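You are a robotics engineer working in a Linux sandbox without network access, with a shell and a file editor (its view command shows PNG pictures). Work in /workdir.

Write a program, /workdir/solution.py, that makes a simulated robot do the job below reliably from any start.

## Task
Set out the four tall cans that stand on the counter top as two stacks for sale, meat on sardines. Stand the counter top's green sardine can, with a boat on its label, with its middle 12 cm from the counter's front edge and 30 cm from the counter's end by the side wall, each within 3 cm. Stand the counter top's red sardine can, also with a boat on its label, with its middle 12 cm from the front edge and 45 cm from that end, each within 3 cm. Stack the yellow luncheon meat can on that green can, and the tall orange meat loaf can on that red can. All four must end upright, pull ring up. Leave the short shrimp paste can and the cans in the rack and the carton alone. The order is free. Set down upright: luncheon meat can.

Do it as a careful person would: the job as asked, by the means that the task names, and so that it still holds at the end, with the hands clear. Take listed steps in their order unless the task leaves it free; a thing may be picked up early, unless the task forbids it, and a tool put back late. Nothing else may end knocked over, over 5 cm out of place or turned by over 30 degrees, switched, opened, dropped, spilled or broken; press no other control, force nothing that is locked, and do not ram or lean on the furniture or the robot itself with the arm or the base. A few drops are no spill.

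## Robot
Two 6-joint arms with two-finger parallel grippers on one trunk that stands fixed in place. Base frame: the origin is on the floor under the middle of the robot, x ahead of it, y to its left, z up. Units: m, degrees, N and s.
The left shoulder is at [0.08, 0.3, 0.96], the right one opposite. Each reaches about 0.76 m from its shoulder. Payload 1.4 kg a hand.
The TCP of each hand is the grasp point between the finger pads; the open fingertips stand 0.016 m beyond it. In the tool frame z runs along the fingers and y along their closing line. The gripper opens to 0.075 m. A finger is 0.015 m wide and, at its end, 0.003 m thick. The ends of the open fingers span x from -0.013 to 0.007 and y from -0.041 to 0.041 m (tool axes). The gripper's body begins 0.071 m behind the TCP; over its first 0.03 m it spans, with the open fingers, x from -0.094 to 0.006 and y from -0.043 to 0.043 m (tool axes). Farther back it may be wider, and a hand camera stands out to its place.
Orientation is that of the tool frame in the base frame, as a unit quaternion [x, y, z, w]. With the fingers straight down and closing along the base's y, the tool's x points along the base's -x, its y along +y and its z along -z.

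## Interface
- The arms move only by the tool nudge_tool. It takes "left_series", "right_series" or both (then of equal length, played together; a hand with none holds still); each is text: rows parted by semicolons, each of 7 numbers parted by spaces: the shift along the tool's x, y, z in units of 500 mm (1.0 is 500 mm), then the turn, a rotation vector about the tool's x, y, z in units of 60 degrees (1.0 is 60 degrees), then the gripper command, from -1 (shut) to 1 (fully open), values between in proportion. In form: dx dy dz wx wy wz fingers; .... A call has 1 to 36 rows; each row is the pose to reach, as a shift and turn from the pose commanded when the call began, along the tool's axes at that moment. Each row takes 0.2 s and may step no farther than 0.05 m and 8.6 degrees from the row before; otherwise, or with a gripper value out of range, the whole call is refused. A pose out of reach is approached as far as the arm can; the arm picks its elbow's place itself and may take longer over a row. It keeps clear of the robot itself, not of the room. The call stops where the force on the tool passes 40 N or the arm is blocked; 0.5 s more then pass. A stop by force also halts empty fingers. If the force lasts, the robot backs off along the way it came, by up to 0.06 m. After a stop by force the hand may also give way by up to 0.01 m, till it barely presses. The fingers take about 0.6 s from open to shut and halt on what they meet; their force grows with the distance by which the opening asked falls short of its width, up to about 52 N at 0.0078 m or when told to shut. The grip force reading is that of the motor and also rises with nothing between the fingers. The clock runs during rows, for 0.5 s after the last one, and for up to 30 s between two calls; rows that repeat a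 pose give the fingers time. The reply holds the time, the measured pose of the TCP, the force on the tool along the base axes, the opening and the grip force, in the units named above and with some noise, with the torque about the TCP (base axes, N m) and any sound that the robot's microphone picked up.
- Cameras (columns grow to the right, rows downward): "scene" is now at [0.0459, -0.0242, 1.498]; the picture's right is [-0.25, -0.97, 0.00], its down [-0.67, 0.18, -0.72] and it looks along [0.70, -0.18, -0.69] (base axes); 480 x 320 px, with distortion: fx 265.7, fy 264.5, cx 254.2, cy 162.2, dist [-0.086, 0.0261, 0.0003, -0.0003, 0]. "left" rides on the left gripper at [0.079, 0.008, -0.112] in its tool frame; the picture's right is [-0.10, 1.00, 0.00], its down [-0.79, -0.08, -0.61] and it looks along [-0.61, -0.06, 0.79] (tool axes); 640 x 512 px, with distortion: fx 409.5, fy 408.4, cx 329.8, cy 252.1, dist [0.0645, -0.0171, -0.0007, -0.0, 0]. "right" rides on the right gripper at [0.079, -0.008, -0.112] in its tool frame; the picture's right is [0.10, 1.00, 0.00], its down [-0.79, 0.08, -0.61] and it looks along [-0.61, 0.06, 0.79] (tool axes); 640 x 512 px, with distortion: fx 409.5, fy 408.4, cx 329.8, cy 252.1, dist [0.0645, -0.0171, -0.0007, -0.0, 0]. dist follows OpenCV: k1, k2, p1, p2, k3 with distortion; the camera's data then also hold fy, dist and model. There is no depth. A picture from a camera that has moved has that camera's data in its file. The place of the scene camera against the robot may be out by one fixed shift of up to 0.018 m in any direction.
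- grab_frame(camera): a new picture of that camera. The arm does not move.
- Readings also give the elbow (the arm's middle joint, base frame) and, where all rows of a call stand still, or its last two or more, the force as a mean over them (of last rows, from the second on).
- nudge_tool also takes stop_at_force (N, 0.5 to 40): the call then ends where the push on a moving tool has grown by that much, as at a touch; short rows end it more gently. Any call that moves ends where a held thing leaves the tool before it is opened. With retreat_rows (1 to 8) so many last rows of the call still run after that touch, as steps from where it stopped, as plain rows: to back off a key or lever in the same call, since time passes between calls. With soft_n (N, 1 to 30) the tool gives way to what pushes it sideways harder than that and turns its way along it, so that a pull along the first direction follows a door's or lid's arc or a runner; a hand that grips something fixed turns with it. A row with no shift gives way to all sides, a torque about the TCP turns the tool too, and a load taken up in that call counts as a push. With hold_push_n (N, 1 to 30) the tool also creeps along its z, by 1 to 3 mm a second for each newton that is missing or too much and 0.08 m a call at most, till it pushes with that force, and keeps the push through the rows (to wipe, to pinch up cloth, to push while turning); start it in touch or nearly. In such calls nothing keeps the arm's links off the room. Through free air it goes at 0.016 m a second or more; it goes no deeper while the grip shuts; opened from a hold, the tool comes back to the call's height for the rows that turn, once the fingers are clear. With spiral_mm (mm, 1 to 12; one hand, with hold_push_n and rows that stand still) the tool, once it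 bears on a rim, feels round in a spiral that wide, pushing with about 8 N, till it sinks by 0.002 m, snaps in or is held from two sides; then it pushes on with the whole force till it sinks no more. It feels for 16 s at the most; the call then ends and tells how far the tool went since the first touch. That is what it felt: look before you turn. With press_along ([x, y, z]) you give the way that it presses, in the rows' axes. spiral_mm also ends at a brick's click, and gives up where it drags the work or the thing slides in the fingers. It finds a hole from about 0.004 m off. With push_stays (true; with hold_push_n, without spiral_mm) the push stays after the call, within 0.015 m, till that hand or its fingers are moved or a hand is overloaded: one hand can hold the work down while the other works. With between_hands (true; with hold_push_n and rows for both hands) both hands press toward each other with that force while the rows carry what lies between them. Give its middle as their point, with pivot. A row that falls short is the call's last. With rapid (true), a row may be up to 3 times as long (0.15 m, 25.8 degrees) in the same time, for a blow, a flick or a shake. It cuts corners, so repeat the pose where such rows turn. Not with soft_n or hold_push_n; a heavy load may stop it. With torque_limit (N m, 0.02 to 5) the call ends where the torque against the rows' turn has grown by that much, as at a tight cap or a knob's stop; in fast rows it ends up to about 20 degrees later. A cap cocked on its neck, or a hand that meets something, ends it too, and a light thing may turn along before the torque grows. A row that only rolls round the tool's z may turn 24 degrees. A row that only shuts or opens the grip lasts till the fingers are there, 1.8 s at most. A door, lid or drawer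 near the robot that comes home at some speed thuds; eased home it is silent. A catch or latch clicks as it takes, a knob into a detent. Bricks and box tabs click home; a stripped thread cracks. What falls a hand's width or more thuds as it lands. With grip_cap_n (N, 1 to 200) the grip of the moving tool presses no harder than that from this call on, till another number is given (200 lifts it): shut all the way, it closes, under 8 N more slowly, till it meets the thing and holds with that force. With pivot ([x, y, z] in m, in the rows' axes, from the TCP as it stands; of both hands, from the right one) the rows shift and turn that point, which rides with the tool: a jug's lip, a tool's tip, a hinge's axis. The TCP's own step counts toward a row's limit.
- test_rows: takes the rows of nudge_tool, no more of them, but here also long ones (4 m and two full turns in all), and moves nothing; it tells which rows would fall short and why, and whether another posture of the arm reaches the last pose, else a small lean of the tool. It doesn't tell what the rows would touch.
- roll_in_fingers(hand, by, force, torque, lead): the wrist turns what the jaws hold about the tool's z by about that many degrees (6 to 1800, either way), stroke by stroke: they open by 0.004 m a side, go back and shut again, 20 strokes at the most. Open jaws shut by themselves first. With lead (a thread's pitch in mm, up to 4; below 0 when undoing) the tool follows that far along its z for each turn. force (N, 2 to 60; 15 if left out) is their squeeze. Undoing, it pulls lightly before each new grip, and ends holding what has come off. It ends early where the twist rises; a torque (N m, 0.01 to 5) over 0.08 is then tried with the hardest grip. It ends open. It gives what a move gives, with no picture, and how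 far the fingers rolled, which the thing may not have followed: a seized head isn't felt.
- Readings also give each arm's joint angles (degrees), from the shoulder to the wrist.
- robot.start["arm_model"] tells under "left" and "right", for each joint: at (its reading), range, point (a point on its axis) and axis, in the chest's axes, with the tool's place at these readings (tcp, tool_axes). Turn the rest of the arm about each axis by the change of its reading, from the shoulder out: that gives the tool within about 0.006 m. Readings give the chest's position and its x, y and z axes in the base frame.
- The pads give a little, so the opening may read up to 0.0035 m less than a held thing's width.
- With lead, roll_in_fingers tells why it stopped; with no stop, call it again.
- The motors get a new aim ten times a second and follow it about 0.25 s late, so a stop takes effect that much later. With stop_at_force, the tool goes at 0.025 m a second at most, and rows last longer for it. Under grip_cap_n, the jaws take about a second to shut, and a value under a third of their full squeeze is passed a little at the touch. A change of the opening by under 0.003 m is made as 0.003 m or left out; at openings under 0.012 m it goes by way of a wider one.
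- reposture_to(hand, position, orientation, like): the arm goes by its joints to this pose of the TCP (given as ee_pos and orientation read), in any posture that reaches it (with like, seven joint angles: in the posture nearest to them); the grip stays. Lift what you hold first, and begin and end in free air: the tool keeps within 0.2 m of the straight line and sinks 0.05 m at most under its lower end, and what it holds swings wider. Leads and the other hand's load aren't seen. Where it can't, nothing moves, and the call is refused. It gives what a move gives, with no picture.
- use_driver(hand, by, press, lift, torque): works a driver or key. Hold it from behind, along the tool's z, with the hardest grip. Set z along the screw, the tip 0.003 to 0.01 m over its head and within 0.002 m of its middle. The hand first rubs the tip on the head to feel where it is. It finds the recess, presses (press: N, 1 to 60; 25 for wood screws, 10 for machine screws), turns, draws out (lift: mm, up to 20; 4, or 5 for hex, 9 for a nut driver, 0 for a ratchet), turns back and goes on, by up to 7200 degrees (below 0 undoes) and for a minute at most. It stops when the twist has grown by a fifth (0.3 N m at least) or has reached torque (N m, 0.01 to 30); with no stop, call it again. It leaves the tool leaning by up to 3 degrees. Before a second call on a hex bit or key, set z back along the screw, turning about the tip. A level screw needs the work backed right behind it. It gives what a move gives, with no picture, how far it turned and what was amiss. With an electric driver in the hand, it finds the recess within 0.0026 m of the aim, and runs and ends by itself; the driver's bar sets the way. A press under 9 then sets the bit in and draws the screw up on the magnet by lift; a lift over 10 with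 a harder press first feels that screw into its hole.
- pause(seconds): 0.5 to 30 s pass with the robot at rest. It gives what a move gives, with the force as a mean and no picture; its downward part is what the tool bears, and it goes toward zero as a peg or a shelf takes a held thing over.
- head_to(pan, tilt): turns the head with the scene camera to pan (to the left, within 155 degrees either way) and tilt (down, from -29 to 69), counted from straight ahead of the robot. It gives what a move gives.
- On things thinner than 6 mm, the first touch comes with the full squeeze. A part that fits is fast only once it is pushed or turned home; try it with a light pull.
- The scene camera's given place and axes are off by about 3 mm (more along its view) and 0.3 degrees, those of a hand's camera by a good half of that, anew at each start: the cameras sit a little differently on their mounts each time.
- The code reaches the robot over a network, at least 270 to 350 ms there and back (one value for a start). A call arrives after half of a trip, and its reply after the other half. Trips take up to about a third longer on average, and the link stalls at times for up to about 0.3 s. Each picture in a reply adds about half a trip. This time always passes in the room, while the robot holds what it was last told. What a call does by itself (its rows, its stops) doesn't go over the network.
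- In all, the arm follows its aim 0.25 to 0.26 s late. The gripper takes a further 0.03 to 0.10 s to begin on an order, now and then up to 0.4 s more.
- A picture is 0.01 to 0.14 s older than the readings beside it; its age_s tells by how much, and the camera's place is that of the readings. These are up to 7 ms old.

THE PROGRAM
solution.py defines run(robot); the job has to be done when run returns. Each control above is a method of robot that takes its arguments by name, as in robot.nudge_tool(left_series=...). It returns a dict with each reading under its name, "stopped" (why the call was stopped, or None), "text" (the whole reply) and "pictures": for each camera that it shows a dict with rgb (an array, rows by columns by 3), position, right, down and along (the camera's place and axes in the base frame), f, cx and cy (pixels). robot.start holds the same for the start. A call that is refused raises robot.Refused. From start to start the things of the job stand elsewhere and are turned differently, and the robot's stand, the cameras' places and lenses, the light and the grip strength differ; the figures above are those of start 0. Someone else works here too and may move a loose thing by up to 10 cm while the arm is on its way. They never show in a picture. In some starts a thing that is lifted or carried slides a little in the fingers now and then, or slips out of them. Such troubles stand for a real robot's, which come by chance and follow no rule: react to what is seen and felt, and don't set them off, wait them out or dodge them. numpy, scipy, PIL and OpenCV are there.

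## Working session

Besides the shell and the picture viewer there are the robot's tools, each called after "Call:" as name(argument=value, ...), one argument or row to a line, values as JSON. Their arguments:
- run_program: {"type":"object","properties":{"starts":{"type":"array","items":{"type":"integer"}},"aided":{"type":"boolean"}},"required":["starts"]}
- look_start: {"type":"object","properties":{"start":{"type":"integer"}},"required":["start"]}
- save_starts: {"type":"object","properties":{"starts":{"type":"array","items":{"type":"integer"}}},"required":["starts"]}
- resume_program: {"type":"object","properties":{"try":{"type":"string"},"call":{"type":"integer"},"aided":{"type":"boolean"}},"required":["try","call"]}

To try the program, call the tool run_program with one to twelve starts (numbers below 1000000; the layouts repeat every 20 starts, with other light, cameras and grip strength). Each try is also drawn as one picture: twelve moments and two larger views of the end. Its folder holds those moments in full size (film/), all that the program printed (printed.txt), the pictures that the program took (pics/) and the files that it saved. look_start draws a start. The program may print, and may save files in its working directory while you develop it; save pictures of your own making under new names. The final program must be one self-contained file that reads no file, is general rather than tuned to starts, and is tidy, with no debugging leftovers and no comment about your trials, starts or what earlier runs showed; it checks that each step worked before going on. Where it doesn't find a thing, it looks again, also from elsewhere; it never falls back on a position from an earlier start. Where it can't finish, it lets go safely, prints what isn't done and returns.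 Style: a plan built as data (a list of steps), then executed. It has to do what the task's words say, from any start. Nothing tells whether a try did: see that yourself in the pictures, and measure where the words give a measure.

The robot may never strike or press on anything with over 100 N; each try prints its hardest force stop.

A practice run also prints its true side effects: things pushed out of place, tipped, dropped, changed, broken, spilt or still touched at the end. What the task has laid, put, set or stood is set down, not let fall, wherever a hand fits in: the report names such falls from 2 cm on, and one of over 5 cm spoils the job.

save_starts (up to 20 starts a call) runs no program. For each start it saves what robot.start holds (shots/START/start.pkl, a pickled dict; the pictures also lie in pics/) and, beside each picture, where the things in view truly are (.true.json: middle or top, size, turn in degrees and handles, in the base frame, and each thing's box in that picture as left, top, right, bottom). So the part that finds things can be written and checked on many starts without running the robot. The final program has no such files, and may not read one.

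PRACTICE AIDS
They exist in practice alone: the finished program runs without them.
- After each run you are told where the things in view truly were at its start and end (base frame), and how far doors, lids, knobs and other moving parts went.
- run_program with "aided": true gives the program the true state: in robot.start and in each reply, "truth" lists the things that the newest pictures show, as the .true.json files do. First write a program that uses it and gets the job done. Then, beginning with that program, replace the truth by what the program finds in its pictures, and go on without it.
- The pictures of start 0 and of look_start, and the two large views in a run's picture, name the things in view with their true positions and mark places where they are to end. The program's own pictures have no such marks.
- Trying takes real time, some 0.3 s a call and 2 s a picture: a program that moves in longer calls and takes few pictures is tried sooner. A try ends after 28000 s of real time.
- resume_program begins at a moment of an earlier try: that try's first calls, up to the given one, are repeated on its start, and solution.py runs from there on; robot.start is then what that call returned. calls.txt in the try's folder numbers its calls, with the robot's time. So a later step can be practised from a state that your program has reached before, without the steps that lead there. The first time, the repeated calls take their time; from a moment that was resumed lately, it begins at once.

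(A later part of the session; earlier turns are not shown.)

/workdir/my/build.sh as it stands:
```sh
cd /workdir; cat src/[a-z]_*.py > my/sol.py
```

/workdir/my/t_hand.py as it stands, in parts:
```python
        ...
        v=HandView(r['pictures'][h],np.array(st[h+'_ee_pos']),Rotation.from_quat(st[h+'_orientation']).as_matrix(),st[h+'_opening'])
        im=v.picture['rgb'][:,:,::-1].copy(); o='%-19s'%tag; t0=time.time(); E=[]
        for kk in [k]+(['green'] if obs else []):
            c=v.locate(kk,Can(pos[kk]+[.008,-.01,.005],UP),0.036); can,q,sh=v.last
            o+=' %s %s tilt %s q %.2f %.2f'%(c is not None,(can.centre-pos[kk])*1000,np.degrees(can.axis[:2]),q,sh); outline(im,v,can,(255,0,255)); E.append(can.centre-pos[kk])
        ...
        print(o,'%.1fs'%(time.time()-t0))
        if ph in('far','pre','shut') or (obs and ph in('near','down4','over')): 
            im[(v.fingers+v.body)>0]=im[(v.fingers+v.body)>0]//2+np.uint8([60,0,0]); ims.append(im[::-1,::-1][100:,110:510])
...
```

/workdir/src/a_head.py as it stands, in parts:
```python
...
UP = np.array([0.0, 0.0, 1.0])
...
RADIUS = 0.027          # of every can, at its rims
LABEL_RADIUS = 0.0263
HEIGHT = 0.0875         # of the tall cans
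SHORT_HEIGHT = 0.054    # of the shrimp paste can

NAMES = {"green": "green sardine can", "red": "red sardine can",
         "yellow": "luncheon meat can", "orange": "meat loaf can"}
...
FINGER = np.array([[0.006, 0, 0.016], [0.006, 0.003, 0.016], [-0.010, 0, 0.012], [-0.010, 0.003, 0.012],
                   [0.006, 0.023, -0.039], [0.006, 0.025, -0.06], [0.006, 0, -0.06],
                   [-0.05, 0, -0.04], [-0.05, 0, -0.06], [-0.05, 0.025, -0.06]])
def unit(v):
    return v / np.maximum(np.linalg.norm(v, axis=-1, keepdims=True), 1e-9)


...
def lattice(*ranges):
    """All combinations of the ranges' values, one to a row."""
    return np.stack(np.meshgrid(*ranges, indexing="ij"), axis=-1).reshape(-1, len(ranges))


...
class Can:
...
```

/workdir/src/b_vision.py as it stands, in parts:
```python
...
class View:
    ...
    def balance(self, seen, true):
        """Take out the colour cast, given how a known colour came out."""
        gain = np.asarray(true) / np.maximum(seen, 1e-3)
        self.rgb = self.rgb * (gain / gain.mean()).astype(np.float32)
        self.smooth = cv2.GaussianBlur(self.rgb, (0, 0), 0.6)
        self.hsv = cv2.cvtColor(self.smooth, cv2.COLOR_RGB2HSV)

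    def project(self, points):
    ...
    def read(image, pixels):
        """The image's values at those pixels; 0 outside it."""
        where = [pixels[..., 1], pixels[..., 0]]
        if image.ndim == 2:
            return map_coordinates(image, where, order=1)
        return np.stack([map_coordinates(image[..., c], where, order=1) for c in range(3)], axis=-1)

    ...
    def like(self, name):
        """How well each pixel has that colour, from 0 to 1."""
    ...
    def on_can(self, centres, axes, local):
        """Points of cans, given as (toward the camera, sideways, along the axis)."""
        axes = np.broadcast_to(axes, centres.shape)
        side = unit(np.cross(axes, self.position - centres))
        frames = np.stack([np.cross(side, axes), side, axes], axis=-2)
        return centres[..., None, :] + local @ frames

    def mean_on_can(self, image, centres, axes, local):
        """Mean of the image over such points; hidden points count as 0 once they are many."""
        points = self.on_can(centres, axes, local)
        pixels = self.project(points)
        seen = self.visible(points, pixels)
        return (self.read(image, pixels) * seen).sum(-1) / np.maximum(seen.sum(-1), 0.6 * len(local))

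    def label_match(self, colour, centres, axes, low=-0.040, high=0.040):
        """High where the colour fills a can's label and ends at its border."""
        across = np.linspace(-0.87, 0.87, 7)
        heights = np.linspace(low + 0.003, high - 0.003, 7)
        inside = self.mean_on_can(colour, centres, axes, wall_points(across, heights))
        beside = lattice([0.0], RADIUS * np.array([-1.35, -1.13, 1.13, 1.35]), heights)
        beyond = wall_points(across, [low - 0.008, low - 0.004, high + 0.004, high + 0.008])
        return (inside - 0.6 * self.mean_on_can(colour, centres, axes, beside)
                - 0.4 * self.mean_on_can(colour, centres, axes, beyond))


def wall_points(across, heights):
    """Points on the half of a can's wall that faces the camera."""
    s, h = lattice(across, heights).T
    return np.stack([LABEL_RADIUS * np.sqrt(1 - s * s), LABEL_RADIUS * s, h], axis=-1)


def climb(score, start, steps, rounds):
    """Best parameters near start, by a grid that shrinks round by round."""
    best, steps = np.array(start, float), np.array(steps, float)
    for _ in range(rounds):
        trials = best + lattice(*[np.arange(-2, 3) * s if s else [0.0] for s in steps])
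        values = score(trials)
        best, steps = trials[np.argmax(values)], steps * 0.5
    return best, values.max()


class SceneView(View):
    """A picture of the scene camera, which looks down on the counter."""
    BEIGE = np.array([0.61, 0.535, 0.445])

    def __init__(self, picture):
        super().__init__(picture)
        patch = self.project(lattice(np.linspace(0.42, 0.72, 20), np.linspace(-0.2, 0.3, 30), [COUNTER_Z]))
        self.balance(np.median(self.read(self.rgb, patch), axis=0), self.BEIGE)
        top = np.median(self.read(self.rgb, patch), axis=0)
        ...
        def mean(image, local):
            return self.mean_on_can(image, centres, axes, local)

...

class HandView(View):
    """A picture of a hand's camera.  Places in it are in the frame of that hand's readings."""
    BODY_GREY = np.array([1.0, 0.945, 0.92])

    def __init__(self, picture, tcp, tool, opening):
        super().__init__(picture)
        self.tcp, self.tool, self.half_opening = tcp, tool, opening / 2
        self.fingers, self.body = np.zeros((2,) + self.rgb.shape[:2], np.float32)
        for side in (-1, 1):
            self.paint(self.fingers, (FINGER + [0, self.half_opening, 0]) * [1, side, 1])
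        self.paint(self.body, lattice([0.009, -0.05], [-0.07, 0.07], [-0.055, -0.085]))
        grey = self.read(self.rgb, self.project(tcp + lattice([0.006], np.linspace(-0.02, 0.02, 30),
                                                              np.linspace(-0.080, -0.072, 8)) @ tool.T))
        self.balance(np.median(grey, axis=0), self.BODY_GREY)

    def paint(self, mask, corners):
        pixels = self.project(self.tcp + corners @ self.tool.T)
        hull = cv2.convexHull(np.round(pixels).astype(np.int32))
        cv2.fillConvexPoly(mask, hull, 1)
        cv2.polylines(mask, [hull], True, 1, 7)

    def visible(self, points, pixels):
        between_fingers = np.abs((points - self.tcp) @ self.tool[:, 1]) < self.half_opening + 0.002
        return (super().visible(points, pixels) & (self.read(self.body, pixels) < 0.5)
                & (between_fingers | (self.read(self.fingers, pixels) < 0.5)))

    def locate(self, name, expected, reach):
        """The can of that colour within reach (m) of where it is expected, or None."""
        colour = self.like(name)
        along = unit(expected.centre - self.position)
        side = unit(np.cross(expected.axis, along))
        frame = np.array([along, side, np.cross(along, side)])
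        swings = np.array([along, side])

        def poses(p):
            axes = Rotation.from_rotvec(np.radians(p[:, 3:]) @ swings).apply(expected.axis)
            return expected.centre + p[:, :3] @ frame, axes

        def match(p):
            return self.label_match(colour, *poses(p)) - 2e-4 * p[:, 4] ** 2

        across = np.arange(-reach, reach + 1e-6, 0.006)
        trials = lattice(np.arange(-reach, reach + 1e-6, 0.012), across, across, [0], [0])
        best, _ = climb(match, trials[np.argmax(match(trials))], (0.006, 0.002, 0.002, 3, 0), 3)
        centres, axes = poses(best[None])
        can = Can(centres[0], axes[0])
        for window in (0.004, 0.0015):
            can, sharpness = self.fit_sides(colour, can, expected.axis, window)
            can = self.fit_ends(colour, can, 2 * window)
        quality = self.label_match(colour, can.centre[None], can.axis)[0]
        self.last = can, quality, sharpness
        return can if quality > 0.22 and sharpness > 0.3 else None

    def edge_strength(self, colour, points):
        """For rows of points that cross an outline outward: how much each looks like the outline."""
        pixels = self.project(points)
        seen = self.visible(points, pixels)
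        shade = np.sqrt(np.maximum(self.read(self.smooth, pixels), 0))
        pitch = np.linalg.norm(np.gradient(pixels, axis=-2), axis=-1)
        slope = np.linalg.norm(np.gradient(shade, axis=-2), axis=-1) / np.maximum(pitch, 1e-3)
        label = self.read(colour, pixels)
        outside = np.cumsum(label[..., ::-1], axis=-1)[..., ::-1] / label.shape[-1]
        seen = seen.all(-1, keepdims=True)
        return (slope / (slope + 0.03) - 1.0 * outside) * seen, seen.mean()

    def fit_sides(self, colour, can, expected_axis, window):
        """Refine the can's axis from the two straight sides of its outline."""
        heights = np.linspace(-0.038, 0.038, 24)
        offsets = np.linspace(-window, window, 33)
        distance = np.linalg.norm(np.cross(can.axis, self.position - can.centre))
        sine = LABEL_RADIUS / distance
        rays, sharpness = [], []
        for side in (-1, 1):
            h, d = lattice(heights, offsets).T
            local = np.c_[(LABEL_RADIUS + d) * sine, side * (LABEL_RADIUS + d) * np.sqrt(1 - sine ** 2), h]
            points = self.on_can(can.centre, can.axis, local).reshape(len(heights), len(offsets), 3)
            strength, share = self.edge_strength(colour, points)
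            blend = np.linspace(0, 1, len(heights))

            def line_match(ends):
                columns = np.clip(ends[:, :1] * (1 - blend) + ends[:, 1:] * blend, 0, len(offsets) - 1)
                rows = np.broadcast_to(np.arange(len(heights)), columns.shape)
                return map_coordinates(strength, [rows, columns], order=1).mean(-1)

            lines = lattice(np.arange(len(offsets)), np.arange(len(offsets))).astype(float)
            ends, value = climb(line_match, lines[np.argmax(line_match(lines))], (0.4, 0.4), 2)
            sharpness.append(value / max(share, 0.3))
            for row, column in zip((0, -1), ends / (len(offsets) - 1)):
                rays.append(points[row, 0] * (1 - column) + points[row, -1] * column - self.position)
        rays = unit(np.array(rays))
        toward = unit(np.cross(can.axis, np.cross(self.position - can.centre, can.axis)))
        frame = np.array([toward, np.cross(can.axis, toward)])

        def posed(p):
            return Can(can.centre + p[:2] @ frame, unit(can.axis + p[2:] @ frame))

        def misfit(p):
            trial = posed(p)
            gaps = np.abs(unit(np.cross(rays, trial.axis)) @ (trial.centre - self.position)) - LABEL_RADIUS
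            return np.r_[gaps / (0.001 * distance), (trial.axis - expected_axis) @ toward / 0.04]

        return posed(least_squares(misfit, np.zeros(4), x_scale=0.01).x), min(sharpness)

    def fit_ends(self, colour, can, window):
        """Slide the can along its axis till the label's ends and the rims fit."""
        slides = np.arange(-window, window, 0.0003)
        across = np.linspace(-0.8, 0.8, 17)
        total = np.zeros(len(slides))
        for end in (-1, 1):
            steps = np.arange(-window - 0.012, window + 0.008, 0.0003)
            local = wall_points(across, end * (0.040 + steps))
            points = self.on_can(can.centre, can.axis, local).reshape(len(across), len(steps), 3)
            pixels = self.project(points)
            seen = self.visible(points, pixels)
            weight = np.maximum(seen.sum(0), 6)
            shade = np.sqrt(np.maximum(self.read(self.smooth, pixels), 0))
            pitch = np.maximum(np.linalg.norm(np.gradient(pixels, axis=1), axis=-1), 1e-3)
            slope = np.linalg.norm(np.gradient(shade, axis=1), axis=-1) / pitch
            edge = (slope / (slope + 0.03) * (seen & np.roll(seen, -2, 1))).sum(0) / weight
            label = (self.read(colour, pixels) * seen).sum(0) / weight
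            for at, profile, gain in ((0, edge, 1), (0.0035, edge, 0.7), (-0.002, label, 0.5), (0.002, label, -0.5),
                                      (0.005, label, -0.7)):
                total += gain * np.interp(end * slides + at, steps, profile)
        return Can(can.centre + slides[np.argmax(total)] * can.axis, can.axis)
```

View /workdir/my/a.png

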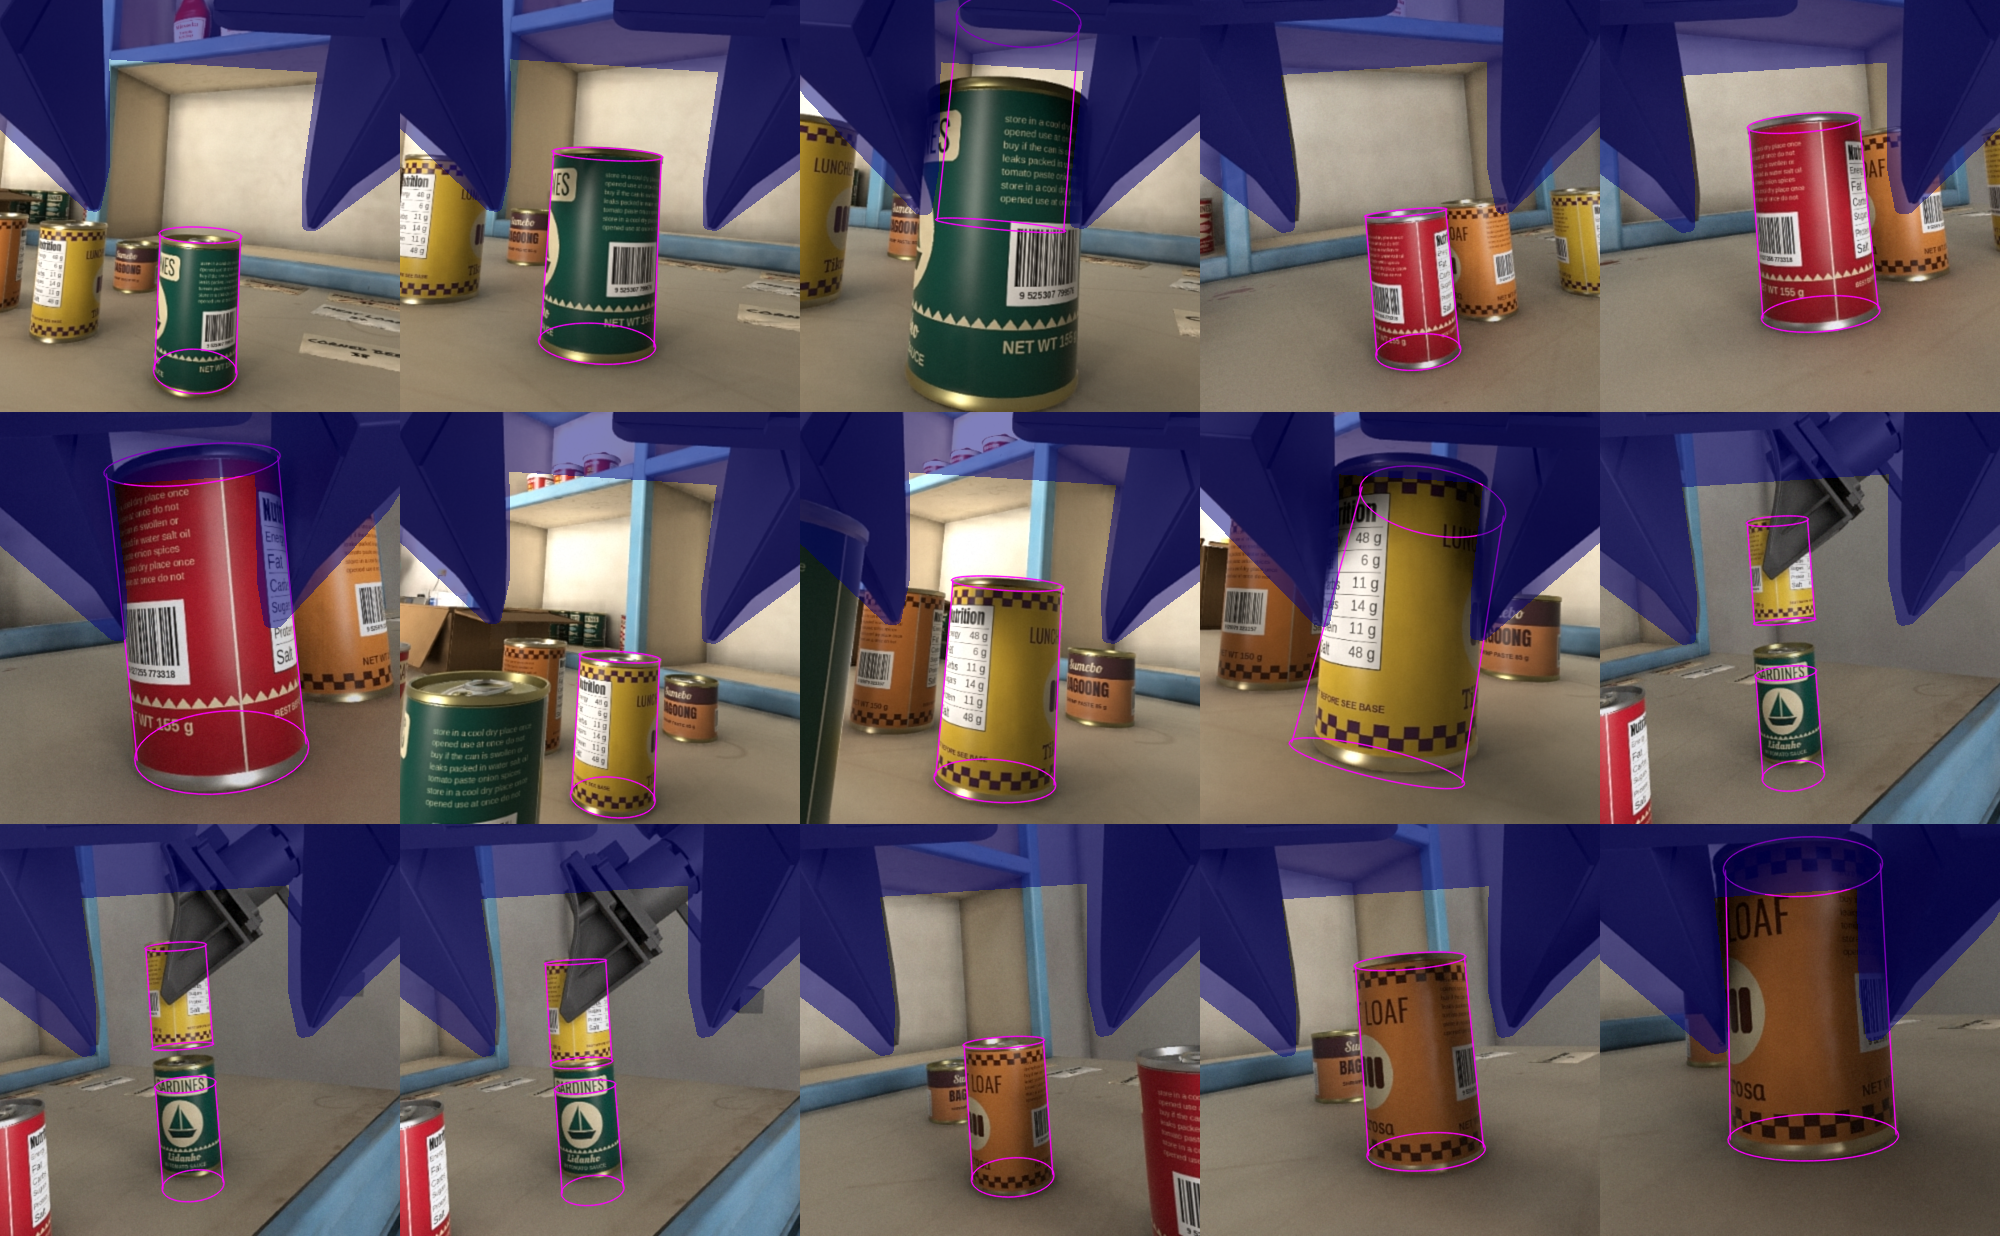

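```bash
cd /workdir; python3 - <<'E'
s=open('src/b_vision.py').read()
i=s.index('    def label_match'); j=s.index('def wall_points')
s=s[:i].rstrip()+'\n\n\n'+s[j:]
i=s.index('def climb'); j=s.index('class SceneView')
s=s[:i]+'''def climb(score, start, steps, halvings):
    """Best parameters near start, by a pattern search with shrinking steps."""
    best, steps = np.array(start, float), np.array(steps, float)
    moves = lattice(*[[0, -1, 1] if s else [0] for s in steps])
    for _ in range(8 * halvings):
        values = score(best + moves * steps)
        pick = np.argmax(values)
        best = best + moves[pick] * steps
        if pick == 0:
            steps, halvings = steps / 2, halvings - 1
            if halvings == 0:
                break
    return best, values[pick]


'''+s[j:]
i=s.index('class HandView')
s=s[:i]+'''class HandView(View):
    """A picture of a hand's camera.  Places in it are in the frame of that hand's readings."""
    BODY_GREY = np.array([1.0, 0.945, 0.92])

    def __init__(self, picture, tcp, tool, opening):
        super().__init__(picture)
        self.tcp, self.tool, self.half_opening = tcp, tool, opening / 2
        self.fingers, self.body = np.zeros((2,) + self.rgb.shape[:2], np.float32)
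        for side in (-1, 1):
            self.paint(self.fingers, (FINGER + [0, self.half_opening, 0]) * [1, side, 1])
        self.paint(self.body, lattice([0.007, -0.02], [-0.07, 0.07], [-0.062, -0.09]))
        plate = lattice([0.006], np.linspace(-0.02, 0.02, 30), np.linspace(-0.080, -0.072, 8))
        self.balance(np.median(self.read(self.rgb, self.project(tcp + plate @ tool.T)), axis=0), self.BODY_GREY)
        self.coarse_edges, self.fine_edges = self.edge_tensor(1.8), self.edge_tensor(0.9)

    def paint(self, mask, corners):
        hull = cv2.convexHull(np.round(self.project(self.tcp + corners @ self.tool.T)).astype(np.int32))
        cv2.fillConvexPoly(mask, hull, 1)
        cv2.polylines(mask, [hull], True, 1, 7)

    def visible(self, points, pixels):
        between_fingers = np.abs((points - self.tcp) @ self.tool[:, 1]) < self.half_opening + 0.002
        return (super().visible(points, pixels) & (self.read(self.body, pixels) < 0.5)
                & (between_fingers | (self.read(self.fingers, pixels) < 0.5)))

    def edge_tensor(self, blur):
        """Products of the colour gradients (uu, uv, vv), relative to the brightness around."""
        smooth = cv2.GaussianBlur(self.rgb, (0, 0), blur)
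        level = (cv2.GaussianBlur(self.rgb, (0, 0), 9).mean(-1, keepdims=True) + 0.15) / np.hypot(blur, 1)
        dv, du = np.gradient(smooth, axis=(0, 1)) / level
        return np.stack([(du * du).sum(-1), (du * dv).sum(-1), (dv * dv).sum(-1)], axis=-1)

    def label_maps(self, name):
        """The label's colour, and the same with the print on it filled in."""
        colour = self.like(name)
        patches = cv2.morphologyEx((colour > 0.5).astype(np.uint8), cv2.MORPH_OPEN, np.ones((2, 2), np.uint8))
        filled = np.zeros_like(colour)
        for contour in cv2.findContours(patches, cv2.RETR_EXTERNAL, cv2.CHAIN_APPROX_SIMPLE)[0]:
            cv2.fillConvexPoly(filled, cv2.convexHull(contour), 1)
        return colour, cv2.GaussianBlur(0.3 * colour + 0.7 * filled, (0, 0), 1)

    def label_match(self, maps, centres, axes):
        """High where the colour fills a can's label and ends at its border."""
        colour, filled = maps
        across, heights = np.linspace(-0.87, 0.87, 6), np.linspace(-0.037, 0.037, 7)
        beside = lattice([0.003], RADIUS * np.array([-1.35, -1.1, 1.1, 1.35]), heights)
        beyond = wall_points(across, [-0.056, -0.047, -0.043, 0.043, 0.047, 0.056])
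        return (self.mean_on_can(filled, centres, axes, wall_points(across, heights))
                - 0.6 * self.mean_on_can(colour, centres, axes, beside)
                - 0.6 * self.mean_on_can(colour, centres, axes, beyond))

    def edge_match(self, tensor, centres, axes):
        """Mean edge strength along a can's two sides, its label's ends and its rims."""
        count = 14
        sight = self.position - centres
        height = (sight * axes).sum(-1)[:, None]
        grazing = np.arccos(np.clip(LABEL_RADIUS / np.linalg.norm(np.cross(axes, sight), axis=-1), 0, 1))[:, None]
        arc, ones = np.radians(np.linspace(-62, 62, count)), np.ones((len(centres), count))
        curves = [(side * grazing, LABEL_RADIUS, np.linspace(-0.038, 0.038, count)) for side in (-1, 1)]
        for end in (-1, 1):
            curves.append((arc, LABEL_RADIUS, end * LABEL_END))
            curves.append((arc + np.pi * (end * height > HEIGHT / 2), RIM_RADIUS, end * RIM_END))
        local = np.stack([np.stack([r * np.cos(a) * ones, r * np.sin(a) * ones, h * ones], axis=-1)
                          for a, r, h in curves], axis=1)
        points = self.on_can(centres, axes, local.reshape(len(centres), -1, 3)).reshape(local.shape)
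        pixels = self.project(points)
        tu, tv = np.moveaxis(unit(np.gradient(pixels, axis=-2)), -1, 0)
        uu, uv, vv = np.moveaxis(self.read(tensor, pixels), -1, 0)
        crossing = np.sqrt(np.maximum(tv * tv * uu - 2 * tu * tv * uv + tu * tu * vv, 0))
        running = np.sqrt(np.maximum(tu * tu * uu + 2 * tu * tv * uv + tv * tv * vv, 0))
        strength = (crossing - running) / (crossing + running + 0.2)
        strength = np.where(self.visible(points, pixels), strength, 0.2).mean(-1)
        return strength @ np.array([0.27, 0.27, 0.115, 0.115, 0.115, 0.115])

    def fit(self, name, expected, shifts, swings, reaches, swing_reaches):
        """Best pose of a can that may differ from the expected one by these shifts and swings."""
        maps = self.label_maps(name)
        distance = np.linalg.norm(expected.centre - self.position)
        pixel = distance / self.picture["f"]

        def poses(p):
            turn = Rotation.from_rotvec(np.radians(p[:, 3:]) @ swings)
            return expected.centre + p[:, :3] @ shifts, turn.apply(expected.axis)

        def penalty(p):
            return 0.02 * ((p[:, 3:] / np.maximum(swing_reaches, 1e-3)) ** 2).sum(-1)

        def by_colour(p):
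            return self.label_match(maps, *poses(p)) - penalty(p)

        def by_edges(tensor):
            return lambda p: self.edge_match(tensor, *poses(p)) + 0.3 * self.label_match(maps, *poses(p)) - penalty(p)

        def grid(spans, steps):
            return lattice(*[step * np.arange(-round(span / step), round(span / step) + 1)
                             for span, step in zip(spans, steps)])

        free = np.r_[reaches, swing_reaches] > 0
        trials = grid(np.r_[reaches, swing_reaches[0] * 0.6, 0], (0.07 * distance, 0.006, 0.008, 8, 1))
        start, _ = climb(by_colour, trials[np.argmax(by_colour(trials))],
                         free * (0.03 * distance, 0.002, 0.003, 3, 0), 2)
        trials = start + grid(free * (0.06 * distance, 2 * pixel + 0.001, 0.007, 3, 0),
                              (0.02 * distance, 1.5 * pixel, 0.0012, 1.5, 1))
        values = by_edges(self.coarse_edges)(trials)
        steps = free * np.array([0.008 * distance, pixel, pixel, 0.8, 2])
        results = []
        for _ in range(4):
            start = trials[np.argmax(values)]
            values[(np.abs(trials - start)[:, [0, 2]] < (0.03 * distance, 0.002)).all(-1)] = -1
            start, _ = climb(by_edges(self.coarse_edges), start, steps, 1)
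            results.append(climb(by_edges(self.fine_edges), start, steps / 2, 3))
        centres, axes = poses(max(results, key=lambda result: result[1])[0][None])
        self.last = Can(centres[0], axes[0]), self.label_match(maps, centres, axes)[0], self.edge_match(self.fine_edges, centres, axes)[0]
        sure = self.label_match(maps, centres, axes)[0] > 0.4 and self.edge_match(self.fine_edges, centres, axes)[0] > 0.25
        return Can(centres[0], axes[0]) if sure else None

    def locate(self, name, expected, reach):
        """The can of that colour within about reach of where it is expected, or None."""
        along = unit(expected.centre - self.position)
        side = unit(np.cross(expected.axis, along))
        return self.fit(name, expected, np.array([along, side, np.cross(along, side)]), np.array([along, side]),
                        (reach, reach, reach), (6, 4))

    def locate_held(self, name, expected):
        """The can between the shut fingers, where it can only slide and swing in their plane."""
        closing = self.tool[:, 1]
        centre = expected.centre - closing * ((expected.centre - self.tcp) @ closing)
        axis = unit(expected.axis - closing * (expected.axis @ closing))
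        along = unit(np.cross(closing, np.cross(centre - self.position, closing)))
        return self.fit(name, Can(centre, axis), np.array([along, closing, np.cross(along, closing)]),
                        np.array([closing, along]), (0.012, 0.002, 0.024), (14, 1))
'''
open('src/b_vision.py','w').write(s)
s=open('src/a_head.py').read()
s=s.replace("LABEL_RADIUS = 0.0263\n","LABEL_RADIUS = 0.0263\nLABEL_END = 0.040\nRIM_RADIUS = 0.0265\nRIM_END = 0.0437\n")
open('src/a_head.py','w').write(s)
s=open('my/t_hand.py').read()
s=s.replace("c=v.locate(kk,Can(pos[kk]+[.008,-.01,.005],UP),0.036); ","c=v.locate_held(kk,Can(pos[kk]+[.003,-.003,.008],UP)) if ph in('shut','over') and not obs else v.locate(kk,Can(pos[kk]+[.008,-.01,.005],UP),0.036); ")
s=s.replace("im=v.picture['rgb'][:,:,::-1].copy(); o=","im=v.picture['rgb'][:,:,::-1].copy(); VV.append((v,k,pos[k].copy(),ph,obs)); o=").replace("ims=[]","ims=[]; VV=[]")
s=s.replace("if ph in('far','pre','shut') or (obs and ph in('near','down4','over')): ","if ph in('shut',) or (ph=='over' and k!='red') or (obs and ph in('near','down4','open')): ")
open('my/t_hand.py','w').write(s)
E
sh my/build.sh; python3 my/t_hand.py
```

```text
green-far:right     True [ 4.3 -0.3 -8.8] tilt [0.8 1.9] q 0.86 0.39 0.6s
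green-mid:right     True [ 8.5  0.7 -7.2] tilt [0.5 2.6] q 0.82 0.37 0.6s
green-pre:right     True [ 4.8  1.3 -6.7] tilt [-0.3  1.4] q 0.85 0.42 0.7s
green-at:right      True [ 5.4  1.8 -4.9] tilt [-0.1  1.6] q 0.81 0.44 0.6s
green-shut:right    True [ 4.7  1.6 -4.9] tilt [-0.6  1. ] q 0.79 0.38 0.8s
green-over:right    True [ 5.8 -0.8 -2.8] tilt [0.2 3.1] q 0.85 0.38 0.9s
green-out:right     True [11.   1.3 -3.9] tilt [-1.9  0.7] q 0.88 0.33 0.6s
red-far:left        True [-3.4 -9.9 10.9] tilt [-0.6 -0.1] q 0.89 0.40 0.5s
red-mid:left        True [ 1.6 -9.5  8.7] tilt [-0.8  0.6] q 0.85 0.36 0.6s
red-pre:left        True [-2.4 -6.6  8. ] tilt [-0.5  0.2] q 0.92 0.44 0.6s
red-at:left         True [-1.6 -3.9  6.7] tilt [-1.1  0.5] q 0.92 0.46 0.7s
red-shut:left       True [-1.5 -3.6  6.9] tilt [-1.6  0.9] q 0.92 0.36 0.7s
red-over:left       True [-1.8 -4.9  7.4] tilt [-1.8 -0.1] q 0.92 0.40 0.7s
red-out:left        True [-3.1 -8.6  7.7] tilt [-0.6  0.4] q 0.86 0.38 0.6s
yellow-far:right    True [ 6.3  2.  -7.8] tilt [0.  1.9] q 0.78 0.39 0.5s
yellow-mid:right    True [ 7.1  1.8 -6. ] tilt [0.5 2.5] q 0.63 0.37 0.5s
yellow-pre:right    True [ 6.   2.4 -6. ] tilt [-0.2  2.2] q 0.74 0.40 0.6s
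yellow-at:right     True [ 9.   7.4 -1.6] tilt [0.9 2.1] q 0.65 0.37 0.6s
yellow-shut:right   True [ 5.8  2.6 -3.8] tilt [0.  0.6] q 0.74 0.39 0.9s
yellow-over:right   True [ 6.5  1.2 -4.2] tilt [-0.2  1. ] q 0.78 0.38 0.7s
yellow-over:left    False [ -8.3 -16.2  11.4] tilt [0.6 0.2] q 0.49 0.22 True [ -7.8 -17.1  12.2] tilt [-0.5  1.2] q 0.87 0.43 diff [-0.5  0.9 -0.8] 1.2s
yellow-near:left    False [ -9.5 -14.3  11.5] tilt [0.5 0.1] q 0.48 0.22 True [ -7.9 -16.8  12.4] tilt [-0.2  1.2] q 0.86 0.43 diff [-1.6  2.5 -0.9] 1.2s
yellow-down0:left   False [ -9.8 -14.   -1.4] tilt [-0.5 -0.2] q 0.45 0.21 True [ -7.2 -17.6  11.9] tilt [-0.4  1.3] q 0.87 0.43 diff [ -2.6   3.6 -13.2] 1.2s
yellow-down1:left   False [ -6.1 -18.5   0.8] tilt [-0.7  1.1] q 0.43 0.23 True [ -7.  -17.8  11.6] tilt [0.  0.7] q 0.87 0.43 diff [  0.9  -0.6 -10.9] 1.2s
yellow-down2:left   True [ -8.3 -15.6   4.4] tilt [-0.8  1. ] q 0.43 0.28 True [ -2.5 -23.7   8.2] tilt [ 1.9 -2. ] q 0.88 0.43 diff [-5.8  8.1 -3.9] 1.4s
yellow-down3:left   True [ -4.7 -19.7   5.1] tilt [ 1.2 -0.6] q 0.44 0.27 True [ -4.3 -20.7  10.1] tilt [ 1.  -0.4] q 0.87 0.42 diff [-0.3  1.  -5. ] 1.1s
yellow-down4:left   False [ -8.9 -15.3   4.4] tilt [-1.4  1.4] q 0.39 0.26 True [ -3.7 -21.9   9.1] tilt [ 1.5 -1.3] q 0.86 0.41 diff [-5.2  6.6 -4.7] 1.4s
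yellow-open:left    False [ -9.8 -15.1   4.5] tilt [-0.3  1.1] q 0.39 0.26 True [ -3.2 -22.4   8.8] tilt [ 1.2 -0.9] q 0.88 0.40 diff [-6.5  7.3 -4.3] 1.3s
yellow-out:right    True [ 7.7 -1.3 -6.2] tilt [-0.4  1.5] q 0.73 0.49 0.5s
orange-far:left     True [ -2.7 -10.5  11.4] tilt [-1.8 -0.1] q 0.89 0.29 0.5s
orange-mid:left     True [  0.4 -10.5   9.7] tilt [-1.6  0.1] q 0.88 0.30 0.6s
orange-pre:left     True [-2.4 -7.4  9.3] tilt [-2.   0.5] q 0.87 0.33 0.6s
orange-at:left      True [-10.7   8.8  11.4] tilt [-0.  -1.8] q 0.81 0.25 0.6s
orange-shut:left    True [-2.8 -2.9  8.3] tilt [-3.  3.] q 0.79 0.29 0.8s
```

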